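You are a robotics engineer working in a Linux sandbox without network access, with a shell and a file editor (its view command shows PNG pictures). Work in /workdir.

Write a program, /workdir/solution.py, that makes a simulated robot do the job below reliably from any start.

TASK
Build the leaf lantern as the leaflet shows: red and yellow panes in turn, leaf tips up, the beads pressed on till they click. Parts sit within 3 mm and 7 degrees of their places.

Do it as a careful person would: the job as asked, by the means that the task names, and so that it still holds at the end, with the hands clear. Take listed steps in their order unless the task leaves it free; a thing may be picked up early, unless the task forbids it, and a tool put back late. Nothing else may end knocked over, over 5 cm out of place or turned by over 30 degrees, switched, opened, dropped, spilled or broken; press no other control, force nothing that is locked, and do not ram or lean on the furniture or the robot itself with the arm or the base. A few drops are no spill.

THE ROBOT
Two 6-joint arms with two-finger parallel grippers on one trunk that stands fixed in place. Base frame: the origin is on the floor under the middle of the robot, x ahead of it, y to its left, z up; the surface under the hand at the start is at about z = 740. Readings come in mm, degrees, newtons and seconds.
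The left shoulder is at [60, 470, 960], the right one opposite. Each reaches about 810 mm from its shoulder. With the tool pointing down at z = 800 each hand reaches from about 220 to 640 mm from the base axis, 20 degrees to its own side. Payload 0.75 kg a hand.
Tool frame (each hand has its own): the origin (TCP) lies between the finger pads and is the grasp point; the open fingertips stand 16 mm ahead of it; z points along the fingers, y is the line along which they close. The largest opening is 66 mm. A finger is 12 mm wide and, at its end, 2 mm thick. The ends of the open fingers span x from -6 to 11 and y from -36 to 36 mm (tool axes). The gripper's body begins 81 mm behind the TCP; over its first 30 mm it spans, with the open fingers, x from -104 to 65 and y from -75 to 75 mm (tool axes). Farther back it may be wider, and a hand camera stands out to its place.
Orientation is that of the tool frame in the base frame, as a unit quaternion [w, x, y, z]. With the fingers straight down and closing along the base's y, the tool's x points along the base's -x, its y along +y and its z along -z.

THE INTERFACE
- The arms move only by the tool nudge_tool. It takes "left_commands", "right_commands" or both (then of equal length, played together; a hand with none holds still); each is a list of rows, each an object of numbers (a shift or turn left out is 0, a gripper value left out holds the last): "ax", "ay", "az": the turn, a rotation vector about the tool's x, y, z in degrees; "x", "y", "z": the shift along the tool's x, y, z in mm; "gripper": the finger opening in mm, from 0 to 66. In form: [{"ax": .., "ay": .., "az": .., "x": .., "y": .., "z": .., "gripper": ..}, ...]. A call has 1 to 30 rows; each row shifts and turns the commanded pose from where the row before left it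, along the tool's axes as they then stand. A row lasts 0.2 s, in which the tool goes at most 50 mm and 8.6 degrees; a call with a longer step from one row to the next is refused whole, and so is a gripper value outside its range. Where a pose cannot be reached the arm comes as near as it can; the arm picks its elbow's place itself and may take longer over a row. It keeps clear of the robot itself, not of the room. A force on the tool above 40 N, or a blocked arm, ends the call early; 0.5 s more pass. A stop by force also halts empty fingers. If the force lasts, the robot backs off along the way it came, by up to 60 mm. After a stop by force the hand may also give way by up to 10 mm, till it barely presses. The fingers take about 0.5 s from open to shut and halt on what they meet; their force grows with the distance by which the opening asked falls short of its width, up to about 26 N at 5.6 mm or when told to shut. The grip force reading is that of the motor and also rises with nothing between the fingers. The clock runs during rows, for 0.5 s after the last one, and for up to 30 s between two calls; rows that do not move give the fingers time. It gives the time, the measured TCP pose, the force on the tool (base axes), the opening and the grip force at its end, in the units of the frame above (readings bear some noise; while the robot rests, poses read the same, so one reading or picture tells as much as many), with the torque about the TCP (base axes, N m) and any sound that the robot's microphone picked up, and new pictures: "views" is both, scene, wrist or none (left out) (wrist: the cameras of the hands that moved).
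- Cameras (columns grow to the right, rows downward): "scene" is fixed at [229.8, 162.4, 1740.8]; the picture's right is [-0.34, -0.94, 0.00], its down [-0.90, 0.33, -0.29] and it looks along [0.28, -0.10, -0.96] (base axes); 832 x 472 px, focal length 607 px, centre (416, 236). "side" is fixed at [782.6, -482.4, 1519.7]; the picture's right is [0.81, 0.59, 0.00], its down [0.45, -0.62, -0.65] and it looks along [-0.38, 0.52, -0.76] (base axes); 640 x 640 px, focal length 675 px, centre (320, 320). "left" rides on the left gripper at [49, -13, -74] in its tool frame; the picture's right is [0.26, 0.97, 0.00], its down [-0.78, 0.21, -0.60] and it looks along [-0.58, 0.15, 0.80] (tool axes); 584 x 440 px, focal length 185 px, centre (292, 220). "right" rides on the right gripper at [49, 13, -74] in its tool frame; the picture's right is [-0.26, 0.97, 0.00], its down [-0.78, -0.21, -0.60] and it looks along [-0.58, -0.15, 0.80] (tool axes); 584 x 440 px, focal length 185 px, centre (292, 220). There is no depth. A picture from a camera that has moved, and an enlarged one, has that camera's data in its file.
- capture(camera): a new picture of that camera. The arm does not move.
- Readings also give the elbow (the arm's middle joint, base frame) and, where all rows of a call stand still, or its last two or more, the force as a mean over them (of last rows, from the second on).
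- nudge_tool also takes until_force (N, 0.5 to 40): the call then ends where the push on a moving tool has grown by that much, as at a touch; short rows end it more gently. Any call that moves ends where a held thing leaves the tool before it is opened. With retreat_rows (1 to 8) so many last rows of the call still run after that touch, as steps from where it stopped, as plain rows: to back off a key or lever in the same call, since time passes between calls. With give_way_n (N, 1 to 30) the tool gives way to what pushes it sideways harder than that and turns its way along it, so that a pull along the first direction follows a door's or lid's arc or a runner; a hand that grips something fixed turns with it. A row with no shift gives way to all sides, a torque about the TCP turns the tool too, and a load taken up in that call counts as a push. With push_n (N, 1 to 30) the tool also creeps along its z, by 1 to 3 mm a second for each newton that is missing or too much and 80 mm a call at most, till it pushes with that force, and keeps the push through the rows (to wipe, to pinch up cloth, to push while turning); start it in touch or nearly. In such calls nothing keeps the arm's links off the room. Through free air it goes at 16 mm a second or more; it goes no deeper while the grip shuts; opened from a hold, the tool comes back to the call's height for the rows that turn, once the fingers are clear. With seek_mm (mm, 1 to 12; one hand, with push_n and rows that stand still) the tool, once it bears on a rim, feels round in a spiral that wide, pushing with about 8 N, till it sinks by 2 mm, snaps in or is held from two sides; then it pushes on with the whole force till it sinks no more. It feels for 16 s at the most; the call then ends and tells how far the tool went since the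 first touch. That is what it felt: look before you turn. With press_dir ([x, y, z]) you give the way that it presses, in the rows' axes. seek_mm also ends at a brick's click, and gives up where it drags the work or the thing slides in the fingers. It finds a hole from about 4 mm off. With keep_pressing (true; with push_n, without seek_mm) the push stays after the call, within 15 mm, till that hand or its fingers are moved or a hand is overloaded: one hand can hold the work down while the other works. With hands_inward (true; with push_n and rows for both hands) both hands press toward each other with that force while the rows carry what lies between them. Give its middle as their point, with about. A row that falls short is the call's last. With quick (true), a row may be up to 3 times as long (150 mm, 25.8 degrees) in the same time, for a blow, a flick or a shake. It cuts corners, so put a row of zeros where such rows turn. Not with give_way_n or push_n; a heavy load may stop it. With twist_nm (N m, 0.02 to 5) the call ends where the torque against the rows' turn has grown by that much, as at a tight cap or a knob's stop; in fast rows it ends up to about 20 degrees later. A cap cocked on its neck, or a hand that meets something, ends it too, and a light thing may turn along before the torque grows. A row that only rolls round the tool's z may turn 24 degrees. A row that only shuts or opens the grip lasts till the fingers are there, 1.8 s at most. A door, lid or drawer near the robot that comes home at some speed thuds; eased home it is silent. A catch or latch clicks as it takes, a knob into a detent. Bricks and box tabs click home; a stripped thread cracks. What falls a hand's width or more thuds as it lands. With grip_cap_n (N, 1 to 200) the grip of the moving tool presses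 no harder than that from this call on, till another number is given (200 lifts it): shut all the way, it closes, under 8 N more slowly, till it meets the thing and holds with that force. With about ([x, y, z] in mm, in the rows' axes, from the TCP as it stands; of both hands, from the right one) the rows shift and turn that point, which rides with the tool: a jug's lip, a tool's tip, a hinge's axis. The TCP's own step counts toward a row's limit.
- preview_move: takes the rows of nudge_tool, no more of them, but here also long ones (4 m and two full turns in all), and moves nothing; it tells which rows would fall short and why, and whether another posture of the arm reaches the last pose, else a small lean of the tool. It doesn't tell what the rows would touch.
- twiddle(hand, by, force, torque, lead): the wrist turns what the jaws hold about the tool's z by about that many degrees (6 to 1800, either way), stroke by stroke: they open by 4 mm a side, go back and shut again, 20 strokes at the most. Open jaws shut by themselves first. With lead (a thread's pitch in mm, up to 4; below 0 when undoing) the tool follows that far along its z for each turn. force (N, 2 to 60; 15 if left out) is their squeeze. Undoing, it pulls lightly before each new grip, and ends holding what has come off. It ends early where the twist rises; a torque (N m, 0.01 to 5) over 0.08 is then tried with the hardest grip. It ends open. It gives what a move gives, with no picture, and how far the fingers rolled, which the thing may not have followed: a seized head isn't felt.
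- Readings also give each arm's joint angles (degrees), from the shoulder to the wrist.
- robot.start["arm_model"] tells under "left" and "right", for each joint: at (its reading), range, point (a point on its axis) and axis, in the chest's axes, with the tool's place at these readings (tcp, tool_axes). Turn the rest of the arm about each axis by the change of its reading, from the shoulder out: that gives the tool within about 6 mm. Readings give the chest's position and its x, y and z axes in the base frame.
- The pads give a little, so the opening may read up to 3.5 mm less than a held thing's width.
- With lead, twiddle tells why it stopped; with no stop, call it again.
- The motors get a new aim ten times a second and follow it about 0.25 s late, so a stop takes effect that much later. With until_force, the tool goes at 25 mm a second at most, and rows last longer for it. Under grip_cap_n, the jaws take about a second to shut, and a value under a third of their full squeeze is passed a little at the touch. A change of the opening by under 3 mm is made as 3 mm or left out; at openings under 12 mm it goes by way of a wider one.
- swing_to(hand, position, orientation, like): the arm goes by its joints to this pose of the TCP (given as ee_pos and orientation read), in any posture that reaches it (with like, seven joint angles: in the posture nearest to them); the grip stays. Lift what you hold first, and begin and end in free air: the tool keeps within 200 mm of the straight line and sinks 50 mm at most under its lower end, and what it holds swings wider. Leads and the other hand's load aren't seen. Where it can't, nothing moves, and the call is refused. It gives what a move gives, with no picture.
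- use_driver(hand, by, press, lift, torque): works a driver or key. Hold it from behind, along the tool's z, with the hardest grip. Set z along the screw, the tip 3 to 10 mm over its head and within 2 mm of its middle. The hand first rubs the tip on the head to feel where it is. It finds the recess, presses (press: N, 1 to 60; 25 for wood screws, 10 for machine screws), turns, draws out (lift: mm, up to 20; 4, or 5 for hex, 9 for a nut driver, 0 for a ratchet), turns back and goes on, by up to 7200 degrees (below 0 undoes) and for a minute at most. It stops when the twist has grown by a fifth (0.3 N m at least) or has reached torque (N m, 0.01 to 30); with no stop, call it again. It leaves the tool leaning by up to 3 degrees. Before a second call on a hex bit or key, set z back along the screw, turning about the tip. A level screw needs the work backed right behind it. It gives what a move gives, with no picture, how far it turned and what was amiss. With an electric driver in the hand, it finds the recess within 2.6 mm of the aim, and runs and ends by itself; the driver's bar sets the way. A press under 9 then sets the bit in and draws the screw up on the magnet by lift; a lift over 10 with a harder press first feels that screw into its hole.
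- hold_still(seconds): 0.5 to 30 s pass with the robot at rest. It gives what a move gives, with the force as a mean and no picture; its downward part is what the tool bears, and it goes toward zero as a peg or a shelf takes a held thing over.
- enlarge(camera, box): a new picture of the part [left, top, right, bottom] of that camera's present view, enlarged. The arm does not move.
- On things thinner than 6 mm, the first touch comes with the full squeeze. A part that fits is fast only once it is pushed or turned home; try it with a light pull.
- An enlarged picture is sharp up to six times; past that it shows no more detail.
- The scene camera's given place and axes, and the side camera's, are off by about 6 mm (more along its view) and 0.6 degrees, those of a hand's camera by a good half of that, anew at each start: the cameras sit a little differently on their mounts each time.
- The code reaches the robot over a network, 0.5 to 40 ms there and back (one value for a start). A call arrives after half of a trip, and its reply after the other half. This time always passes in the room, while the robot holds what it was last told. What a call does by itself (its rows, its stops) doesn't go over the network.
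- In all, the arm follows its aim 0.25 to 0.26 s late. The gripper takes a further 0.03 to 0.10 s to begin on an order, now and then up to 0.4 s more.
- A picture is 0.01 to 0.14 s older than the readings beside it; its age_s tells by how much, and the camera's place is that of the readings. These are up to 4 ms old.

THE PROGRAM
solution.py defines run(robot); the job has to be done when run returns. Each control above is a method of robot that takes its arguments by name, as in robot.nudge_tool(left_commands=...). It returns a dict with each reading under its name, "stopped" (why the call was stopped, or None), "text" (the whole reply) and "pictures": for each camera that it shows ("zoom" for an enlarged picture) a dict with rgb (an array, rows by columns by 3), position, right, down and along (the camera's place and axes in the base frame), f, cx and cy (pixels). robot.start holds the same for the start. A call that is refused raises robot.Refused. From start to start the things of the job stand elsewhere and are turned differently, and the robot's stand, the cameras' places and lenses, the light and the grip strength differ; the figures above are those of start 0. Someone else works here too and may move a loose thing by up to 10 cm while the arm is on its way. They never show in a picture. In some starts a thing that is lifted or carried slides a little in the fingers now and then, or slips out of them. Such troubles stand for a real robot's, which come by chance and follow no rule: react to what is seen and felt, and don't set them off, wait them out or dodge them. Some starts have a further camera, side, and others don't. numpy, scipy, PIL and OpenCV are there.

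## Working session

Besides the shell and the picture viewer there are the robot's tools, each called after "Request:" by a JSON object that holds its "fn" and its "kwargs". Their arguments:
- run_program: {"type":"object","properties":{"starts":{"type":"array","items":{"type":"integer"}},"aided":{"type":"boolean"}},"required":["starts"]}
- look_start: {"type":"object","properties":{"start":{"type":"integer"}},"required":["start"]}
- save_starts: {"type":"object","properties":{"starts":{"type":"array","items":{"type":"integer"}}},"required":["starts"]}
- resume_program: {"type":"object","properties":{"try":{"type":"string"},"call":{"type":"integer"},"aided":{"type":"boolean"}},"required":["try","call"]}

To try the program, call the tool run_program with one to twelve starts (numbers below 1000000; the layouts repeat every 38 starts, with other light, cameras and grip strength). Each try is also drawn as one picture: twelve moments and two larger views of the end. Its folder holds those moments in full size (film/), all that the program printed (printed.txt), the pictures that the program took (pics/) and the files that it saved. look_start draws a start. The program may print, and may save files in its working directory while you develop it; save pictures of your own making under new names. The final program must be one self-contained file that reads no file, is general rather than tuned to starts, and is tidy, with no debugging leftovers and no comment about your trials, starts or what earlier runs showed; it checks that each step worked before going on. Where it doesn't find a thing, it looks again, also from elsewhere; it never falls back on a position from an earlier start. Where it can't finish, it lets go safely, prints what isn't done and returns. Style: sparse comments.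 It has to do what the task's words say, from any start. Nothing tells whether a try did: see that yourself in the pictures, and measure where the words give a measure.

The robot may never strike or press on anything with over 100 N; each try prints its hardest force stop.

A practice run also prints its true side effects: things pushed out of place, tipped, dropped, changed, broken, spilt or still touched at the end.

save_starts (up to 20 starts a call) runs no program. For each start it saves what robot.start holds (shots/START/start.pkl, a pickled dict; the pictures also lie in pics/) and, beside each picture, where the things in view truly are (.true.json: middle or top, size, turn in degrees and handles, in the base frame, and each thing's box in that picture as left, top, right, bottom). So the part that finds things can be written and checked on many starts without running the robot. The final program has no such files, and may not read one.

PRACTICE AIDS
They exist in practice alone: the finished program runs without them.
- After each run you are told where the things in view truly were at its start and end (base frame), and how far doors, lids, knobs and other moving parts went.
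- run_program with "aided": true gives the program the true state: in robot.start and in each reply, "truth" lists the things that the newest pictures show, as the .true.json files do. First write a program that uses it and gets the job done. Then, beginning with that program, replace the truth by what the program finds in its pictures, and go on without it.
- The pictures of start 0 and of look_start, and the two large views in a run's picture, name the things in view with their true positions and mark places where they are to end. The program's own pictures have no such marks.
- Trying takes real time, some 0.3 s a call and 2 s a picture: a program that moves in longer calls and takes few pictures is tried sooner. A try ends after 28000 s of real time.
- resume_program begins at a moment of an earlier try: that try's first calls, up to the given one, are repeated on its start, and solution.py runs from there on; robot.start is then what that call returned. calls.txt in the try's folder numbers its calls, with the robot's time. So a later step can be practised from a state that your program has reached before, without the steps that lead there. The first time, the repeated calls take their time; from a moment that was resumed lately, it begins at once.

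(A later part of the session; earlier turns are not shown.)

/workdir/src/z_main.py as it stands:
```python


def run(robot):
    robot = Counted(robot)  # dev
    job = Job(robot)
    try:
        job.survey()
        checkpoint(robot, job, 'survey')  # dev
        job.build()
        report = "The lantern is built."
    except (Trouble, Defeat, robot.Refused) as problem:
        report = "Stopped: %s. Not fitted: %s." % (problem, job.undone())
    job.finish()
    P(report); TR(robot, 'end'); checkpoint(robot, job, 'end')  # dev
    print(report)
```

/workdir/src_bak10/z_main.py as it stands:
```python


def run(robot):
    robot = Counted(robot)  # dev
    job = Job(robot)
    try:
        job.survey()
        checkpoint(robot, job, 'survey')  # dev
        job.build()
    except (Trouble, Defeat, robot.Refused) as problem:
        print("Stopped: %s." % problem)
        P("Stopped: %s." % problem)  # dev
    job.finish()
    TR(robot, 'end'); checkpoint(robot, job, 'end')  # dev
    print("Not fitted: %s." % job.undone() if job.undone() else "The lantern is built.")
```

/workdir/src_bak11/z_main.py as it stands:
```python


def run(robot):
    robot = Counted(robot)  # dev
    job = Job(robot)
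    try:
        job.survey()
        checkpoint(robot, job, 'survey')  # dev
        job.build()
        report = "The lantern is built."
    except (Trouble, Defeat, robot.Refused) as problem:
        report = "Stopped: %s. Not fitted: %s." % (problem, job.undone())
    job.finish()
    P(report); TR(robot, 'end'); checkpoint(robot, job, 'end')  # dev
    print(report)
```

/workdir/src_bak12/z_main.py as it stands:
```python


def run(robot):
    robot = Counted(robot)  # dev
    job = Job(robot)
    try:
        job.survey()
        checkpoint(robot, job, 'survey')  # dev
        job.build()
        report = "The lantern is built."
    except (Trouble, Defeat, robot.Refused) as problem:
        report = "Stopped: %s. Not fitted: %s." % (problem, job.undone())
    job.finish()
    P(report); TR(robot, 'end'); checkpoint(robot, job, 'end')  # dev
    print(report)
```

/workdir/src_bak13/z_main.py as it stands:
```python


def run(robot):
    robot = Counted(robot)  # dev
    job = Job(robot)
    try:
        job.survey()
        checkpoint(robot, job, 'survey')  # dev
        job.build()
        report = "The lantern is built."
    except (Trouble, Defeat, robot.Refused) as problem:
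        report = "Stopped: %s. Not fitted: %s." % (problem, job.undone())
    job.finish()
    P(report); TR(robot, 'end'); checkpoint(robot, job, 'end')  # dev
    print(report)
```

```bash
cd /workdir && cat src/i_job.py
```

```text
# ---------------------------------------------------------------- the job

POST_FOOT = BASE_TOP - TENON
SLOTS = {
    LIGHT: [shift(z=BASE_TOP - RECESS)],
    POST: [S @ upright((0, 0, POST_FOOT), 180) for S in SPOKES],
    PANE: [turn(EZ, 30 + 60 * k) @ shift(PIN_RING * math.cos(30 * RAD), 0, BASE_TOP) for k in range(6)],
    ROOF: [shift(z=POST_FOOT + POST_TOP)],
    BEAD: [S @ shift(z=POST_FOOT + POST_TOP + ROOF_THICK) for S in SPOKES],
}
KIT = [(BASE, 1, None), (POST, 6, None), (ROOF, 1, None), (LIGHT, 1, None), (PANE, 3, "red"), (PANE, 3, "yellow"),
       (BEAD, 6, None)]
FIRST_LOOKS = [(330, 130, 175, -20, 0), (330, 130, 170, -95, 0), (350, 150, 170, 50, 0), (440, 50, 175, -25, 25),
               (290, 270, 170, 0, -20), (450, 240, 175, -10, 15)]
SEARCHES = [(0.04, 0.25), (0.5, 0.75, 0.92), (0, 0.2, 0.4), (0.6, 0.8, 1)]
PRESSES = range(2, 33, 3)
ROUND_PIN, ROUND_GROOVES = block((-25, 25), (-25, 25), (-12, 30)), block((-10, 10), (-42, 42), (40, 108))
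NEAR, FAR = (70, 100, 140, 190), (130, 160, 200, 250)


def corners(things):
    return np.concatenate([apply(t.T, t.kind.points) for t in things])


def apart(kind, A, B):
    """How far the corners of a thing lie apart in two poses."""
    return np.linalg.norm(apply(A, kind.points) - apply(like(kind, B, A), kind.points), axis=1).max()


def like(kind, T, goal):
    """Of the poses that look like T, the nearest to the goal."""
    poses = T @ (turns(6) if kind is BASE else HANDLING[kind].turns)
    return max(poses, key=lambda pose: np.trace(pose[:3, :3].T @ goal[:3, :3]))


def face_on(normal):
    return lambda sight: 6 * (1 - abs(sight @ normal))


class Job:
    def __init__(self, robot):
        self.ears = Ears()
        self.arms = left, right = Arm(robot, "left", self.ears), Arm(robot, "right", self.ears)
        left.other, right.other = right, left
        self.bench = self.base = self.lost = self.slot = None
        self.failures, self.costs, self.colours = collections.Counter(), {}, None

    # ------------------------------------------------------------ moving

    def obstacles(self, arm):
        return Obstacles(self.bench.fixed + self.bench.solids(arm.thing) + arm.other.solids())

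    def moved(self, arm, done):
        """After a move: is all well with the arm and what it holds?"""
        if arm.thing:
            arm.thing.T = arm.pose @ arm.hold
            if arm.width < arm.held_width - min(4, arm.held_width / 2):
                thing, arm.thing = arm.thing, None
                raise Lost(thing, "slipped out of the fingers")
        if not done:
            raise Trouble("the %s arm was stopped" % arm.side)

    def line(self, arm, T, **options):
        self.moved(arm, arm.line(T, **options))

    def settle(self, arm, T, tip=(0, 0, 0), tol=(0.6, 1.5, 0.8)):
        arm.settle(T, tip, tol)
        self.moved(arm, True)

    def travel(self, arm, T, opening=None, parking=False):
        if not (parking or arm.other.parked or arm.other.thing):
            self.park(arm.other)
        obstacles, width = self.obstacles(arm), arm.width if opening is None else opening
        A = way_out(arm, arm.pose, obstacles, arm.width, width, (0, 3, 6, 12))
        B = way_out(arm, T, obstacles, width, arm.width, (0, 3))
        path = way_between(arm, A, B, obstacles, (arm.width, width))
        arm.parked = False
        if np.abs(gap(arm.pose, A)).max() > 1:
            self.line(arm, A)
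        self.moved(arm, arm.follow(path, grip=opening, pause=1))
        if B is not T:
            self.line(arm, T, pause=1)

    def park(self, arm):
        sign = 1 if arm.side == "left" else -1
        T = pointing((280, sign * 440, 270), -sign * 20)
        if self.bench:
            self.travel(arm, T, None if arm.thing else 66, parking=True)
        else:
            arm.follow(arm.curved(arm.q, arm.reachable(T)))
        arm.parked = True

    def go_see(self, pts, distances, dislike, busy=()):
        """Bring a free hand to where its camera shows these points, and tell which; None if none gets there."""
        free = [arm for arm in self.arms if not arm.thing]
        busy = list(busy) + [s for arm in self.arms if arm.thing for s in arm.solids()]
        found = vantage(free, Obstacles(self.bench.fixed + self.bench.solids() + busy), pts, distances, dislike)
        if found:
            self.travel(*found, 66)
            return found[0]

    def glance(self, *view):
        """Like go_see, for a view that can be done without."""
        try:
            return self.go_see(*view)
        except Trouble:
            return None

    # ------------------------------------------------------------ finding things

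    def look(self, arm, *closer):
        """A picture, and enlarged ones of these sets of points."""
        view = arm.capture()
        return [view] + [zoom for pts in closer if (zoom := arm.enlarge(view, pts))]

    def survey(self):
        """Calibrate both arms on the mat's grid, and find the kit."""
        views = []
        for arm in self.arms:
            arm.rest()
        for arm, sign in zip(self.arms, (1, -1)):
            self.park(arm.other)
            if arm.other.locks:
                arm.cal.x[12:18] = arm.other.cal.x[12:18]
            for x, y, z, yaw, tilt in FIRST_LOOKS:
                arm.follow(arm.curved(arm.q, arm.reachable(pointing((x, sign * y, z), sign * yaw, tilt))), pause=1)
                views.append(arm.capture())
            arm.parked = False
            if arm.locks < 3:
                raise Trouble("the mat's grid was not found")
        views = [v for v in views if v.locked]
        for attempt in range(4):
            self.bench = Bench(views, self.arms[0].trunk())
            self.bench.fixed.append((Solid(block((0, 900), (-900, 900), (0, 135))), np.eye(4)))
            views += self.sweep(self.bench.spread((0.04, 0.25, 0.5, 0.75, 0.92) if attempt else (0.04, 0.85)), views)
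            self.bench = Bench(views, self.arms[0].trunk())
            missing = [kind.name for kind in self.find_missing(views) if kind is not BEAD]
            if not missing:
                self.bench.add_holders()
                return
        raise Trouble("not all of the kit was found: " + ", ".join(missing))

    def sweep(self, points, before):
        """A picture of each of these places, from a new side."""
        views = []
        for point in points:
            seen = [unit(w.T[:3, 3] - point) for w in before + views if w.shows(w.project(point))]
            if arm := self.glance(point + ring(9), FAR, unlike(seen, 65)):
                views += self.look(arm)
        return views

    def find_missing(self, views, lost=None):
        """Look in the views for what the kit lacks, for the lost kind also as fallen; tell what it still lacks."""
        bench, lacking = self.bench, []
        if self.base and not bench.all(BASE) and self.feel_lantern(views) > 0.38:
            bench.things.append(self.base)
        for kind, count, colour in KIT:
            wanted = count - len(bench.all(kind, colour))
            if kind is lost and kind is not BASE:
                wanted -= sum(bench.find_again(views, kind, colour) for _ in range(wanted))
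            elif wanted:
                wanted -= len(bench.find(views, kind, wanted, colour))
            lacking += [kind] * (wanted > 0)
        for base in bench.all(BASE):
            if self.base not in (None, base):
                self.put_lantern(like(BASE, base.T, self.base.T))
                bench.things[bench.things.index(base)] = self.base
            self.base = self.base or base
        return lacking

    def search(self, kind, near=None):
        """Look for missing things of a kind: first round where one was, then all over the bench."""
        for arm in self.arms:
            if arm.thing and not arm.parked:
                self.park(arm)
        rounds = [self.bench.spread(shares) for shares in SEARCHES]
        if near is not None:
            rounds.insert(0, (*near[:2], 20) + ring(35, 0, 3))
        views = []
        for points in rounds:
            views += self.sweep(points, views)
            lacking = self.find_missing(views, kind)
            P('  search', kind.name, [k.name for k in lacking]); TR(self.arms[0].robot)  # dev
            if kind not in lacking:
                break
        SHOW('search', views, self.bench.all(kind)[-1:] or [self.base], [])  # dev

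    def examine(self, thing):
        """See from close by how a stray thing lies."""
        kind, views, sights, share = thing.kind, [], [], 0
        for n in range(4):
            anew, square = unlike(sights, 48), face_on(thing.T[:3, 0])
            arm = self.glance(thing.middle + ring(kind.radius / 2), NEAR if kind is BEAD else FAR,
                              lambda sight: anew(sight) + (kind is PANE) * square(sight) / 2)
            if not arm:
                break
            box = block(*zip(kind.points.min(0) - 9, kind.points.max(0) + 9))
            views.append(self.look(arm, apply(thing.T, box))[-1])
            sights.append(unit(views[-1].T[:3, 3] - thing.middle))
            if n:
                share, clarity = (self.bench.pose_bead if kind is BEAD else self.bench.pose_fallen)(thing, views)
                P('  examine', thing.middle, round(lean(thing.T)), round(share, 2), round(clarity, 2))  # dev
                SHOW('examine', views, [thing], self.bench.solids(thing))  # dev
                if share < POSTURES[kind].good or clarity > 0.15 and (kind is BEAD or n > 1):
                    break
        if share < POSTURES[kind].good:
            raise Lost(thing, "is not where it was")
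        thing.sure, thing.origin = True, thing.T
        self.claim(thing)

    def claim(self, thing):
        """Take note if a thing has dropped into a slot, or part of the way."""
        for k in self.open_slots(thing.kind):
            place = self.base.T @ SLOTS[thing.kind][k]
            off = thing.middle - apply(place, thing.kind.middle)
            if lean(thing.T) < 10 and np.hypot(*off[:2]) < 6:
                thing.sunk = max(0, HANDLING[thing.kind].entry - off[2])
                belongs = thing.kind is not PANE or thing.colour == self.colours[k]
                if belongs and apart(thing.kind, place, thing.T) < 2.5:
                    thing.T, thing.slot, thing.fast, thing.sunk = place, k, thing.kind is not BEAD, 0.0

    def locate(self, arm, thing):
        """Look again at a thing that is about to be taken."""
        views, before = self.look(arm, corners([thing])), thing.T
        tilt, yaw = {PANE: (1.5, 1), POST: (0.7, 0.1)}.get(thing.kind, (0.7, 4)) if lean(before) < 10 else (0.7, 4)
        if arm.other.thing is thing:
            found = self.bench.refit(thing, views, (2, 2, 2), (2, 2, 2), arm.other.solids())
        else:
            found = self.bench.refit(thing, views, (1.2, 1.2, 0.2), (tilt, tilt, yaw))
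            if found.share < (0.4 if thing.kind in (PANE, BEAD) else 0.6):
                wide = self.bench.refit(thing, views, (7, 7, 0.2), (tilt, tilt, 3 * yaw))
                found = wide if wide.share > found.share + 0.1 else found
        P('  locate', thing.kind.name, gap(before, found.T) / DEG, round(found.share, 2), found.count, views[0].locked)  # dev
        SHOW('locate', views, [Thing(thing.kind, found.T)], self.bench.solids(thing))  # dev
        if found.count > 20 and found.share < 0.28:
            if arm.other.thing is thing:
                raise Trouble("the offered part was not seen")
            raise Lost(thing, "is not where it was")
        thing.T = found.T
        if apart(thing.kind, before, found.T) > 9:
            raise Trouble("the %s has moved" % thing.kind.name)

    def feel_hold(self, arm, views):
        """Measure how the thing lies in the fingers."""
        thing, tool = arm.thing, arm.pose
        thing.T, pad = tool @ arm.hold, tool @ shift(2, 0, 8)
        blockers = self.bench.solids(thing)
        fall = np.r_[EZ - tool[2, 1] * tool[:3, 1], 0, 0, 0]
        found = fit([thing], views, blockers, pad, doubt((1.2, 0.5, 1.2), (0.7, 2, 1), tool))
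        slipped = doubt((2.5, 0.5, 2.5), (1, 2.5 if thing.kind is BEAD else 10, 2), tool) + 20 * np.outer(fall, fall)
        wide = fit([thing], views, blockers, pad, slipped)
        if wide.share > max(found.share + 0.06, 0.4) and wide.count > found.count / 2:
            found = wide
        P('  hold', thing.kind.name, gap(inv(tool) @ pad, inv(tool) @ found.T) / DEG, round(found.share, 2), round(wide.share, 2), found.count, len(views))  # dev
        thing.T = found.T @ inv(pad) @ thing.T
        if thing.kind is POST and thing.stray:
            roll, clarity = groove_roll(views, thing, blockers)
            P('  roll', round(roll), round(clarity, 1))  # dev
            thing.T = thing.T @ turn(EZ, roll * (clarity > 3 and abs(roll) > 8))
        SHOW('hold', views, [thing], blockers)  # dev
        arm.hold = inv(tool) @ thing.T

    def lantern(self):
        return [t for t in self.bench.things if t is not self.base and t.slot is not None] + [self.base]

    def put_lantern(self, T):
        move = T @ inv(self.base.T)
        for part in self.lantern():
            part.T = T if part is self.base else move @ part.T

    def feel_lantern(self, views):
        """Measure where the base and the parts on it are, and tell how much of their outline shows there."""
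        parts, before = self.lantern(), self.base.T
        blockers = self.bench.solids(*parts)
        found = fit(parts, views, blockers, before, doubt((0.6, 0.6, 0.15), (0.03, 0.03, 0.5)))
        if found.share < 0.5:
            wide = fit(parts, views, blockers, before, doubt((6, 6, 0.15), (0.03, 0.03, 5)))
            found = wide if wide.share > found.share + 0.1 else found
        P('  lantern', gap(before, found.T) / DEG, round(found.share, 2), found.count, views and views[0].locked)  # dev
        if found.count > 40 and found.share >= 0.2:
            self.put_lantern(upright((*found.T[:2, 3], before[2, 3]), heading(found.T)))
        elif found.count > 40 and self.base in self.bench.things:
            SHOW('nolantern', views, parts, blockers)  # dev
            raise Lost(self.base, "is not where it was")
        if views: SHOW('lantern', views, parts, blockers)  # dev
        return found.share

    def watch(self, arm, pts, but=None):
        """A close picture of these points at the lantern, its camera's place set right by the lantern itself."""
        view = self.look(arm, pts)[-1]
        view.mask(arm.other.solids())
        parts = [part for part in self.lantern() if part is not but]
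        found = fit(parts, [view], self.bench.solids(*parts), self.base.T, doubt((2.5, 2.5, 1.5), (0.05, 0.05, 0.5)))
        P('  watch', gap(self.base.T, found.T) / DEG, round(found.share, 2), found.count)  # dev
        view.T = self.base.T @ inv(found.T) @ view.T
        return [view] if found.share > 0.3 else []

    # ------------------------------------------------------------ handling

    def take(self, thing, arm, grasp, pose):
< truncated lines 303-423 >
            aside = ring(0.5 + attempt * 0.12, 0, 1, 137 * attempt)[0, :2] * (attempt > 0)
        else:
            seat = None
        if not seat:
            thing.sunk = probe
            self.draw(arm, tool(handling.clear))
            raise Trouble("the %s does not go in" % kind.name)
        if kind is BEAD and not seat[1]:
            self.put_lantern(unstrained)
            self.moved(arm, arm.descend(tool(0), arm.hold[:3, 3]))
            self.press(arm, apply(arm.hold, kind.middle), apply(self.base.T @ place, kind.middle))
        else:
            self.line(arm, tool(seat[1] - 1), step=10, free=False)
        P('  home', error(), arm.force, seat[1])  # dev
        thing.T, thing.slot = self.base.T @ place, self.slot
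        self.let_go(arm, grasp)
        thing.fast = kind is not BEAD or self.ears.clicked
        if not (kind is BEAD and thing.fast):
            pts = np.r_[corners([thing]), corners([thing]) + (0, 0, 15)]
            self.check(thing, self.watch(watcher or arm, pts, thing), seat[1])

    def press(self, arm, tip, point):
        """Bear on a bead harder and harder till it clicks or slips, keeping the tool's point tip over a point."""
        q, aside = arm.q, np.zeros(3)
        for force, sway in [(force, 0) for force in PRESSES] + [(PRESSES[-2], sway) for sway in ring(1.5, 0, 4)]:
            off = apply(arm.pose, tip) - point
            if self.ears.clicked or off[2] < -3.5 or np.hypot(*off[:2]) > 4.5 or arm.force[2] > 35:
                break
            aside += 0.8 * (sway - off) * (1, 1, 0)
            if not arm.press(q, point, force, aside):
                break
            P('  press', force, aside[:2], apply(arm.pose, tip) - point, 'dq', (arm.q - q) / RAD, 'lead', (arm.command - arm.q) / RAD, arm.force, self.ears.clicked, self.ears.beads_on)  # dev

    def click(self, bead):
        """Press home a bead that sits on its pin."""
        obstacles = self.bench.obstacles(bead)
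        ways = []
        for arm, grasp in itertools.product(self.arms, PRESSING):
            if found := taking(arm, grasp, BEAD, bead.T, obstacles, 15):
                cost = found[0] + grasp.cost + arm.parked / 2 + 2 * self.failures["click", arm, grasp.name]
                ways.append((cost, arm, grasp, found[1]))
        if not ways or self.failures["click"] > 6:
            raise Defeat("a bead could not be pressed home")
        _, arm, grasp, pose = min(ways, key=lambda way: way[0])
        self.failures.update(["click", ("click", arm, grasp.name)])
        place, tip = inv(self.base.T) @ pose @ grasp.pose, apply(inv(grasp.pose), (0, 0, BEAD_HIGH))
        over = raised(place, 0 if grasp.opening else 5)
        P('click', arm.side, grasp.name)  # dev
        self.travel(arm, self.base.T @ over @ shift(z=-STAND_OFF), grasp.opening)
        for back in (20, 0):
            self.feel_lantern(self.look(arm, corners([bead]) - (0, 0, 8)))
            self.line(arm, self.base.T @ over @ shift(z=-back), step=8)
            self.settle(arm, self.base.T @ over @ shift(z=-back), tip, (0.7 + back / 30, 1.2, 1.5))
        self.ears.clicked = False
        P('  over', apply(arm.pose, tip) - apply(self.base.T @ place, tip))  # dev
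        if grasp.opening:
            arm.shut()
        else:
            self.moved(arm, arm.descend(self.base.T @ place, tip))
        self.press(arm, tip, apply(self.base.T @ place, tip))
        P('  regrip', arm.width); SHOW('pressed', self.look(arm, corners([bead])), [bead], []); TR(arm.robot)  # dev
        if not grasp.opening:
            self.line(arm, self.base.T @ raised(place, 8), step=6, free=False)
        self.let_go(arm, grasp)
        bead.fast |= self.ears.clicked
        if not self.ears.clicked:
            self.check(bead, [], 0)

    def rise(self, bead):
        """How far a bead stands over its place."""
        arm = self.glance(bead.middle + ring(9), FAR, unlike([], 20))
        views = self.watch(arm, apply(bead.T, ROUND_PIN), bead) if arm else []
        found = self.bench.refit(bead, views, (0.4, 0.4, 1.5), (0, 0, 0))
        P('  rise', bead.slot, gap(bead.T, found.T)[:3], round(found.share, 2), found.count); TR(self.arms[0].robot)  # dev
        return found.T[2, 3] - bead.T[2, 3]

    def check(self, part, views, drop):
        """See that a part which was let go sits in its place."""
        kind, sights = part.kind, []
        for more in (True, True, False):
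            there = self.bench.refit(part, views, (0.7, 0.7, 0.5), (0.7, 0.7, 1))
            found = self.bench.refit(part, views, (2.5, 2.5, 2.5 + drop / 2), (3, 3, 3))
            astray = found.share > there.share + 0.08 and apart(kind, part.T, found.T) > 3
            P('  check', gap(part.T, found.T) / DEG, round(there.share, 2), round(found.share, 2), there.count); TR(self.arms[0].robot)  # dev
            if views: SHOW('check', views, [Thing(kind, found.T)], self.bench.solids(part))  # dev
            if there.count > 15 and there.share > 0.4 and not astray:
                return
            pts = apply(part.T, kind.middle + 0.5 * (kind.points - kind.middle))
            if more and (arm := self.glance(pts, FAR, unlike(sights, 35))):
                views = views + self.watch(arm, corners([part]), part)
                sights.append(unit(arm.pose[:3, 3] - part.middle))
        if there.count > 15 and max(there.share, found.share) < 0.25:
            part.slot = None
            raise Lost(part, "is not in its place")
        if astray:
            part.sunk = max(0, part.T[2, 3] + HANDLING[kind].entry - found.T[2, 3])
            part.T, part.slot = found.T, None
            raise Trouble("the %s is not home" % kind.name)

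    # ------------------------------------------------------------ the steps of the leaflet

    def open_slots(self, kind):
        return sorted(set(range(len(SLOTS[kind]))) - {part.slot for part in self.bench.all(kind) if part.fast})

    def next_slot(self, kind):
        """The open slot that would suffer most from being left to the last, unless its best pane is still hemmed in."""
        def cost(k, others):
            obstacles = Obstacles(self.bench.fixed + self.bench.solids() + [
                s for j in others if j != k for s in Thing(kind, self.base.T @ SLOTS[kind][j]).solids])
            best = 99
            for grasp in sorted(HANDLING[kind].grasps, key=lambda g: g.cost):
                for arm in self.arms if grasp.cost < best else ():
                    best = min(best, (fitting(arm, grasp, kind, self.base.T @ SLOTS[kind][k], obstacles) or [99])[0])
            return best

        @functools.cache
        def regret(k):
            loose = self.loose(kind, k)
            found = loose and self.plan(loose, kind, k)
            return found[2] - self.match(loose, [j for j in slots if j % 2 == k % 2]) if found else 99

        slots = self.open_slots(kind)
        if len(slots) == 1:
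            return slots[0]
        order = sorted(slots, key=lambda k: 0.99 * cost(k, ()) - cost(k, slots))
        for k in order:
            if kind is not PANE or regret(k) < 4:
                return k
        return min(order, key=regret)

    def loose(self, kind, slot):
        things = [t for t in self.bench.all(kind, self.colours[slot] if kind is PANE else None) if t.slot is None]
        aboard = [t for t in things
                  if t.middle[2] > BASE_TOP and np.hypot(*(t.middle - self.base.middle)[:2]) < BASE.radius]
        return aboard or things

    def match(self, panes, slots):
        """The least cost of bringing these panes to these slots."""
        orders = itertools.permutations(panes)
        return min(sum(self.costs.get(pair, 10) for pair in zip(order, slots)) for order in orders)

    def lay_out(self):
        """Reckon what each pane would cost in each slot, and choose which slots are to be the red ones."""
        panes, bench = self.bench.all(PANE), copy.copy(self.bench)
        for pane, k in itertools.product(panes, range(6)):
            bench.things = [t for t in self.bench.things if t is pane or t not in panes]
            found = best_route(bench, self.arms, {pane: 0}, self.base.T @ SLOTS[PANE][k], collections.Counter())
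            self.costs[pane, k] = found[2] if found else 80
        reds, yellows = self.bench.all(PANE, "red"), self.bench.all(PANE, "yellow")
        first = min((0, 1), key=lambda k: self.match(reds, range(k, 6, 2)) + self.match(yellows, range(1 - k, 6, 2)))
        self.colours = ["red" if k % 2 == first else "yellow" for k in range(6)]

    def plan(self, loose, kind, slot):
        others = [k for k in self.open_slots(PANE) if k != slot and k % 2 == slot % 2]
        things = {thing: self.match([t for t in loose if t is not thing], others) if kind is PANE else 0
                  for thing in loose}
        return best_route(self.bench, self.arms, things, self.base.T @ SLOTS[kind][slot], self.failures)

    def advance(self, kind):
        """Plan from the present state, and take the plan's first step."""
        if self.lost:
            thing, self.lost = self.lost, None
            self.search(thing.kind, thing.middle)
        for part in self.bench.all(kind):
            if not part.sure and kind is not BEAD:
                return self.examine(part)
            if part.slot == self.slot and self.bench.all(BASE):
                return self.click(part)
        loose = self.loose(kind, self.slot)
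        if not loose or not self.bench.all(BASE):
            self.failures["search"] += 1
            if self.failures["search"] > 2:
                raise Defeat("a %s was not found" % (BASE if loose else kind).name)
            return self.search(BASE if loose else kind)
        found = self.plan(loose, kind, self.slot)
        if not found:
            for arm in self.arms:
                if arm.thing:
                    return self.put_down(arm)
            thing = min(loose, key=lambda thing: thing.sure)
            if not thing.sure:
                return self.examine(thing)
            self.failures["plan"] += 1
            if self.failures["plan"] > 2:
                raise Defeat("the hands have no way to fit a " + kind.name)
            raise Lost(thing, "needs another look")
        thing, steps = found[:2]
        P(kind.name, self.slot, 'from', thing.T[:3, 3], round(found[2], 1), [(s.verb, s.arm.side[0], s.grasp.name, s.grasp.slack) for s in steps])  # dev
        if not thing.sure:
            return self.examine(thing)
        for step in steps[:2 if steps[0].verb == "offer" else 1]:
            key = step.verb, step.arm, step.grasp.name
            try:
                getattr(self, step.verb)(thing, *step[1:])
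            except Trouble as trouble:
                self.failures[key] += not isinstance(trouble, Lost)
                raise
            # Counting the detours keeps the plans from going round in circles.
            self.failures[key] += step.verb in ("rest", "offer")

    def attempt(self, step, *arguments):
        """Take a step, and tell what went wrong in it."""
        try:
            step(*arguments)
        except Trouble as trouble:
            P('  TROUBLE', trouble); TR(self.arms[0].robot)  # dev
            if isinstance(trouble, Lost) and trouble.thing in self.bench.things:
                self.lost = trouble.thing
                self.bench.things.remove(self.lost)
            checkpoint(self.arms[0].robot, self, 'trouble')  # dev
            return str(trouble)

    def fill(self, kind):
        """Fit all parts of a kind, going on from whatever happens."""
        while self.open_slots(kind):
            self.failures.clear()
            self.slot, last = self.next_slot(kind), "too many steps"
            for _ in range(30):
                last = self.attempt(self.advance, kind) or last
                if self.slot not in self.open_slots(kind):
                    break
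            else:
                raise Defeat(last)
            checkpoint(self.arms[0].robot, self, '%s %d' % (kind.name, self.slot))  # dev

    def build(self):
        self.fill(LIGHT)
        self.fill(POST)
        self.lay_out()
        self.fill(PANE)
        self.fill(ROOF)
        self.ears.beads_on = 0
        if len(self.bench.all(BEAD)) < 6:
            self.search(BEAD)
        self.fill(BEAD)
        for _ in range(3):
            for bead in sorted(self.bench.all(BEAD), key=self.rise, reverse=True) if self.ears.beads_on < 6 else ():
                if self.ears.beads_on < 6 and bead in self.lantern():
                    self.failures.clear()
                    self.attempt(self.click, bead)
                    self.fill(BEAD)
        if self.ears.beads_on < 6:
            raise Defeat("a bead came loose and could not be pressed home")

    def put_down(self, arm):
        """Set what the arm holds back in its place or on a free part of the mat, upright if that can be done."""
        thing, grasp = arm.thing, arm.held(2)
        obstacles = self.bench.obstacles(thing)
        for T in [thing.origin] + list(rests(self.bench, self.arms, thing)) * (thing.kind not in (POST, PANE)):
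            if found := taking(arm, grasp, thing.kind, T, obstacles, 15):
                return self.rest(thing, arm, grasp, found[1])
        spots, free = clearings(self.bench, thing, 45, 25.0)
        pts = np.r_[arm.hand.cloud(grasp.opening).pts, apply(arm.hold, thing.kind.points)]
        for spot in spots[np.argsort(-free)]:
            tools = [pointing(spot, yaw, tilt) for yaw in ALL_ROUND for tilt in range(-60, 61, 15)]
            tools = [raised(tool, 2 - apply(tool, pts)[:, 2].min()) for tool in tools]
            for tool in sorted(tools, key=lambda tool: apply(tool @ arm.hold, thing.kind.middle)[2]):
                poses = tool, raised(tool, 15), tool @ shift(z=-STAND_OFF)
                within = all(arm.reachable(T) is not None for T in poses)
                if within and room(arm, raised(tool, 5), obstacles, grasp.opening) > 4:
                    self.travel(arm, poses[1])
                    self.line(arm, tool, step=4, free=False)
                    self.let_go(arm, grasp)
                    raise Lost(thing, "was laid aside")
        raise Defeat("there is no free place for the " + thing.kind.name)

    def finish(self):
        """Empty both hands and take them clear of the work."""
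        for arm in sorted(self.arms, key=lambda arm: not arm.thing) * 2:
            try:
                if arm.thing:
                    self.put_down(arm)
                if not arm.parked:
                    self.park(arm)
            except (Trouble, Defeat, arm.robot.Refused) as trouble:
                print("While clearing the hands, %s." % trouble)

    def undone(self):
        counts = {kind: len(self.open_slots(kind) if self.bench else SLOTS[kind]) for kind in SLOTS}
        counts[BEAD] = max(counts[BEAD], 6 - self.ears.beads_on)
        return ", ".join("%d x %s" % (count, kind.name) for kind, count in counts.items() if count)
```

View /workdir/runs/043_start37/film.png

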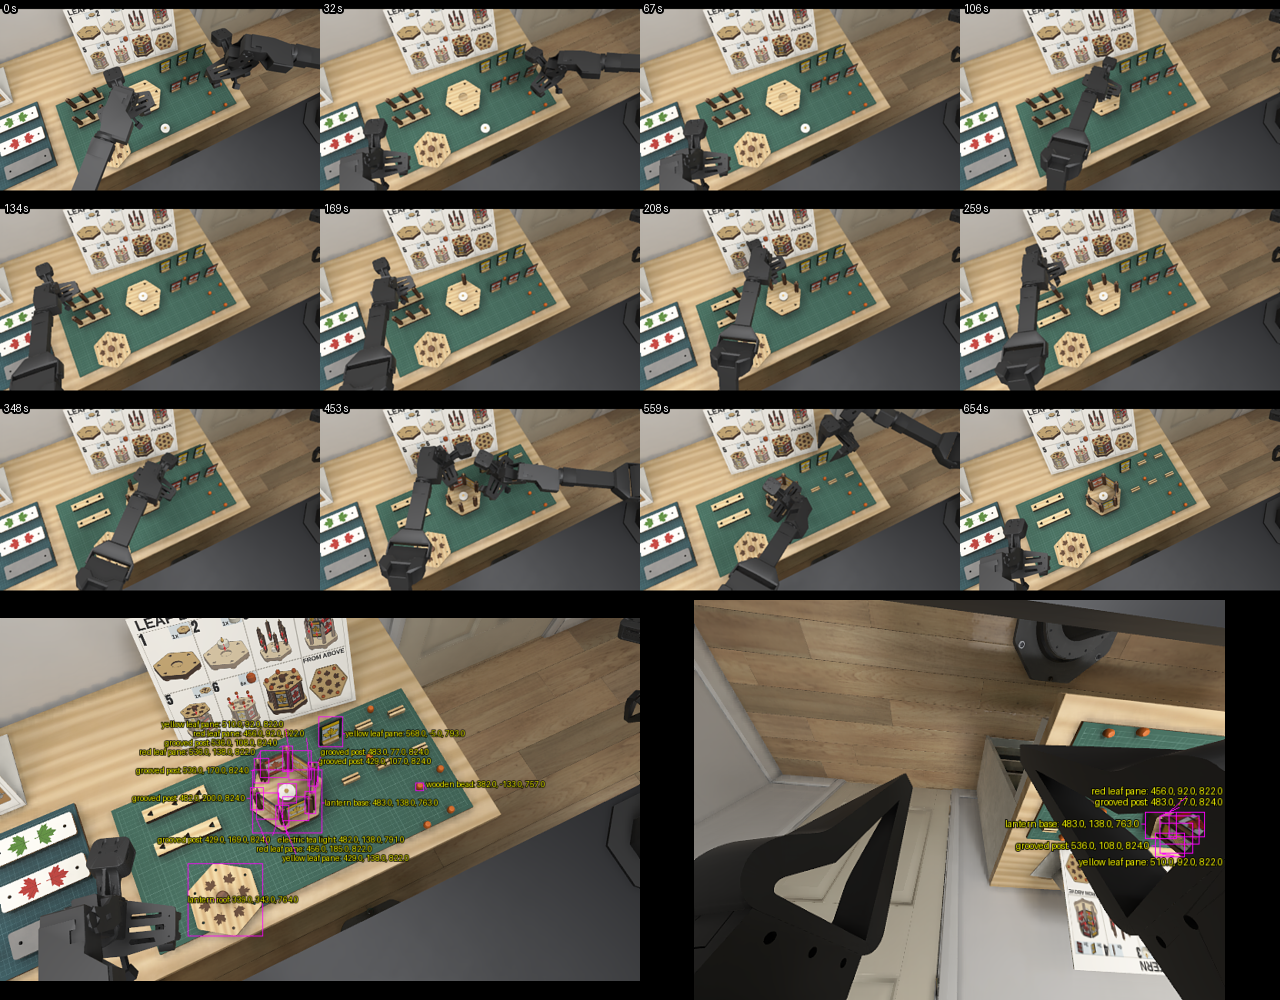

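```bash
cd /workdir && ls -t | head -60 | tr '\n' ' '; echo; cat build.py; ls runs/043_start37 | head -20; ls runs/042_start2042 | head -40 | tr '\n' ' '; cat src/*dev* 2>/dev/null | head -120; ls src
```

```text
runs solution.py src_bak13 b.txt a.txt clean_v3.py ed11.py plans.py clean_v2.py ed10.py __pycache__ src_bak12 ed9.py lib.py exp_glean.py ed8.py t54.py mc.py t53.py fake.py exp_beads.py src_bak11 clean_v1.py t52.py ed7.py src_bak10 lint.py ed6.py t51.py t50.py src_bak9 ed5.py fallen.pkl pics t49.py t48.py t41.py t47.py t46.py t45.py t44.py exp_rec.py ed4.py src_bak8 t43.py e5.py e4.py t42.py e3.py e2.py e1.py src_bak7 t40.py exp_drop.py t39.py t38.py src_bak6 bl.sh ed3.py t37.py 
import glob,sys,re,shutil,os
mode=sys.argv[1] if len(sys.argv)>1 else ''
if mode in('dev','resume'):
    s="import sys; sys.path.insert(0,'/workdir')\nfrom lib import *\n"+open('src/z_main.py').read()
    if mode=='resume':
        opts=[(a.split('@',2)+['pass'])[:3] for a in sys.argv[2:]]
        s=s.replace('robot = Counted(robot)','robot, job, o = pick(robot, %r)'%opts).replace('    job = Job(robot)\n','').replace('job.survey()','exec(o[2], globals(), locals())')
    s=s.replace('def run(robot):','def run0(robot):')+"""
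def run(robot):
    import traceback
    try: run0(robot)
    except Exception: P(traceback.format_exc()); print('CRASH',traceback.format_exc()[-300:])
"""
else:
    s=''.join(l for f in sorted(glob.glob('src/[a-z]_*.py')) for l in open(f) if not l.rstrip().endswith('# dev'))
open('solution.py','w').write(s); compile(s,'solution.py','exec'); print(len(s.splitlines()),'lines')
calls.txt
film
film.png
pics
printed.txt
solution.py
calls.txt ck_0039.pkl ck_0095.pkl ck_0131.pkl ck_0169.pkl ck_0202.pkl ck_0243.pkl ck_0281.pkl ck_0318.pkl ck_0386.pkl ck_0420.pkl ck_0460.pkl ck_0507.pkl ck_0542.pkl ck_0581.pkl ck_0584.pkl ck_0587.pkl ck_0629.pkl ck_0671.pkl ck_0710.pkl ck_0787.pkl ck_0846.pkl ck_0902.pkl ck_0954.pkl ck_1069.pkl ck_1167.pkl ck_1168.pkl film film.png log.txt moves.pkl pics printed.txt show solution.py a_geom.py
b_view.py
c_arm.py
d_shapes.py
e_sight.py
f_bench.py
g_plan.py
h_moves.py
i_job.py
z_main.py
```

```bash
cd /workdir && sed -n 300,426p src/i_job.py
```

```text
    # ------------------------------------------------------------ handling

    def take(self, thing, arm, grasp, pose):
        thing.T = like(thing.kind, thing.T, pose)
        giver = arm.other if arm.other.thing is thing else None
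        self.travel(arm, thing.T @ grasp.pose @ shift(z=-STAND_OFF), grasp.opening)
        self.locate(arm, thing)
        self.line(arm, thing.T @ grasp.pose @ shift(z=-20), step=12)
        self.settle(arm, thing.T @ grasp.pose @ shift(z=-20), tol=(1.2, 2, 1.5))
        self.locate(arm, thing)
        self.line(arm, raised(thing.T @ grasp.pose, grasp.deeper), step=8)
        self.settle(arm, raised(thing.T @ grasp.pose, grasp.deeper), tol=(0.8, 1, 1))
        if grasp.deeper:
            self.moved(arm, arm.descend(raised(thing.T @ grasp.pose, -grasp.deeper), (0, 0, 16)))
        seen = gap(inv(grasp.pose), inv(arm.pose) @ thing.T)
        shut = arm.shut()
        P('  grip', arm.side, arm.width, round(arm.off, 2), seen / DEG)  # dev
        if not (shut and grasp.width - min(4, grasp.width * 0.7) < arm.width < grasp.width + 2):
            self.let_go(arm, grasp)
            thing.sure = not thing.stray
            raise Trouble("the fingers missed the " + thing.kind.name)
        arm.thing, arm.grasp, arm.held_width = thing, grasp, arm.width
        arm.hold = turn(EY, seen[4] / RAD) @ inv(grasp.pose)
        at = apply(inv(thing.T), apply(arm.pose, (2, 0, 8)))
        arm.hold = shift(*((2, 0, 8) - apply(arm.hold, at)) * (1, 0, 1)) @ arm.hold
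        if giver:
            self.let_go(giver, giver.grasp)
            self.park(giver)
        else:
            self.draw(arm, raised(arm.pose, HANDLING[thing.kind].lift + thing.sunk))
        self.feel_hold(arm, self.look(arm, corners([thing])))

    def draw(self, arm, T):
        """Rise to T by short stages, so that a thing which binds in its seat takes nothing along."""
        start, stalls = arm.pose, 0
        while (left := T[2, 3] - arm.pose[2, 3]) > 3:
            self.line(arm, raised(T, min(7 + 3 * stalls - left, 3 + 2 * stalls)), step=8, free=False)
            stalls += T[2, 3] - arm.pose[2, 3] > left - 1
            P('  draw', gap(T, arm.pose) / DEG, stalls)  # dev
            if stalls > 3:
                self.line(arm, start, step=8, free=False)
                self.let_go(arm, arm.grasp)
                raise Trouble("a part binds in its seat")
        arm.thing.sunk = 0.0

    def let_go(self, arm, grasp):
        arm.thing = None
        arm.ease(pause=3, grip=grasp.opening)
        for back in (STAND_OFF, 30, 15):
            if path := arm.straight(arm.pose, arm.pose @ shift(z=-back), 12):
                arm.follow(path, pause=1)
                break

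    def offer(self, thing, arm, grasp, tool):
        self.travel(arm, tool)
        self.feel_hold(arm, self.look(arm, corners([thing])))

    def rest(self, thing, arm, grasp, pose):
        self.travel(arm, raised(pose, 15) @ inv(arm.hold))
        self.feel_hold(arm, self.look(arm, corners([thing])))
        self.settle(arm, raised(pose, 6) @ inv(arm.hold), tol=(3, 2, 1.5))
        self.line(arm, raised(pose, -0.7) @ inv(arm.hold), step=4, free=False)
        thing.T = shift(*thing.middle[:2] - apply(pose, thing.kind.middle)[:2]) @ pose
        thing.sure = not thing.stray
        self.let_go(arm, grasp)

    def post_watcher(self, arm, pose):
        """Bring the free hand to watch a fitting that the holding hand's camera can't judge."""
        tools = [raised(pose, h) @ inv(arm.hold) @ shift(z=-back) for h in (0, 45, 90) for back in (0, STAND_OFF)]
        busy = [s for T in tools if (q := arm.reachable(T, 3, 2)) is not None for s in arm.solids(q)]
        if arm.thing.kind is ROOF:
            return self.go_see(apply(pose, ring(75, -25)), (190, 230, 280), unlike([], 25), busy)
        if arm.thing.kind is PANE and arm.grasp.width < PANE_WIDE / 2:
            return self.go_see(apply(pose, block((0,), (-15, 15), (112, 130, 150))), FAR, face_on(pose[:3, 0]), busy)
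        if arm.thing.kind is BEAD and lean(tools[0]) < 158:
            return self.go_see(apply(pose, np.r_[ring(7, 13), ring(3, 6)]), FAR, face_on(tools[0][:3, 1]), busy)

    def fit(self, thing, arm, grasp, pose):
        kind, handling = thing.kind, HANDLING[thing.kind]
        place, foot = inv(self.base.T) @ pose, kind.points[kind.points[:, 2] < 1]

        def tool(height, aside=(0, 0)):
            return shift(*aside, height) @ self.base.T @ place @ inv(arm.hold)

        def measure():
            low = apply(thing.T, kind.points[kind.points[:, 2] < 25])
            views = self.look(arm, np.r_[low, low - (0, 0, 15)])
            if kind is not ROOF:
                self.feel_lantern(views)
            elif watcher:
                self.feel_lantern(self.look(watcher, corners(self.lantern())))
            if kind is not ROOF and watcher:
                around = apply(pose, ROUND_PIN if kind is BEAD else ROUND_GROOVES)
                views += self.watch(watcher, np.r_[corners([thing]), around])
            self.feel_hold(arm, views)
            TR(arm.robot)  # dev

        error = lambda: gap(self.base.T @ place, arm.pose @ arm.hold) / DEG  # dev
        self.travel(arm, tool(handling.clear + 5))
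        watcher = self.post_watcher(arm, pose)
        measure()
        self.settle(arm, tool(handling.clear), arm.hold[:3, 3], (1, 2, 1))
        probe, aside = min(handling.entry, 8), np.zeros(2)
        enough = 5 if kind is BEAD else probe / 2 - 0.5
        self.ears.clicked = False
        for attempt in range(8):
            self.line(arm, tool(handling.entry + 4, aside), step=6)
            measure()
            self.settle(arm, tool(handling.entry + 3, aside), arm.hold[:3, 3], (0.45, 1.2, 0.7))
            P('  hover', error(), round(arm.off, 2))  # dev
            unstrained = self.base.T
            if kind is BEAD:
                self.moved(arm, arm.descend(tool(handling.entry - probe, aside), arm.hold[:3, 3]))
            else:
                self.line(arm, tool(handling.entry - probe, aside), step=4, free=False, pause=1)
            P('  probe', error(), arm.force)  # dev
            measure()
            P('  seen', error())  # dev
            miss = apply(thing.T, foot) - apply(self.base.T @ place, foot)
            entered = miss[:, 2].max() < handling.entry - enough and np.linalg.norm(miss[:, :2].mean(0)) < 3.5
            if entered or self.ears.clicked:
                seat = seating(arm, arm.held(3), kind, self.base.T @ place, self.bench.obstacles(thing))
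                break
            self.line(arm, tool(handling.entry + 7), step=6, free=False)
            aside = ring(0.5 + attempt * 0.12, 0, 1, 137 * attempt)[0, :2] * (attempt > 0)
        else:
            seat = None
```

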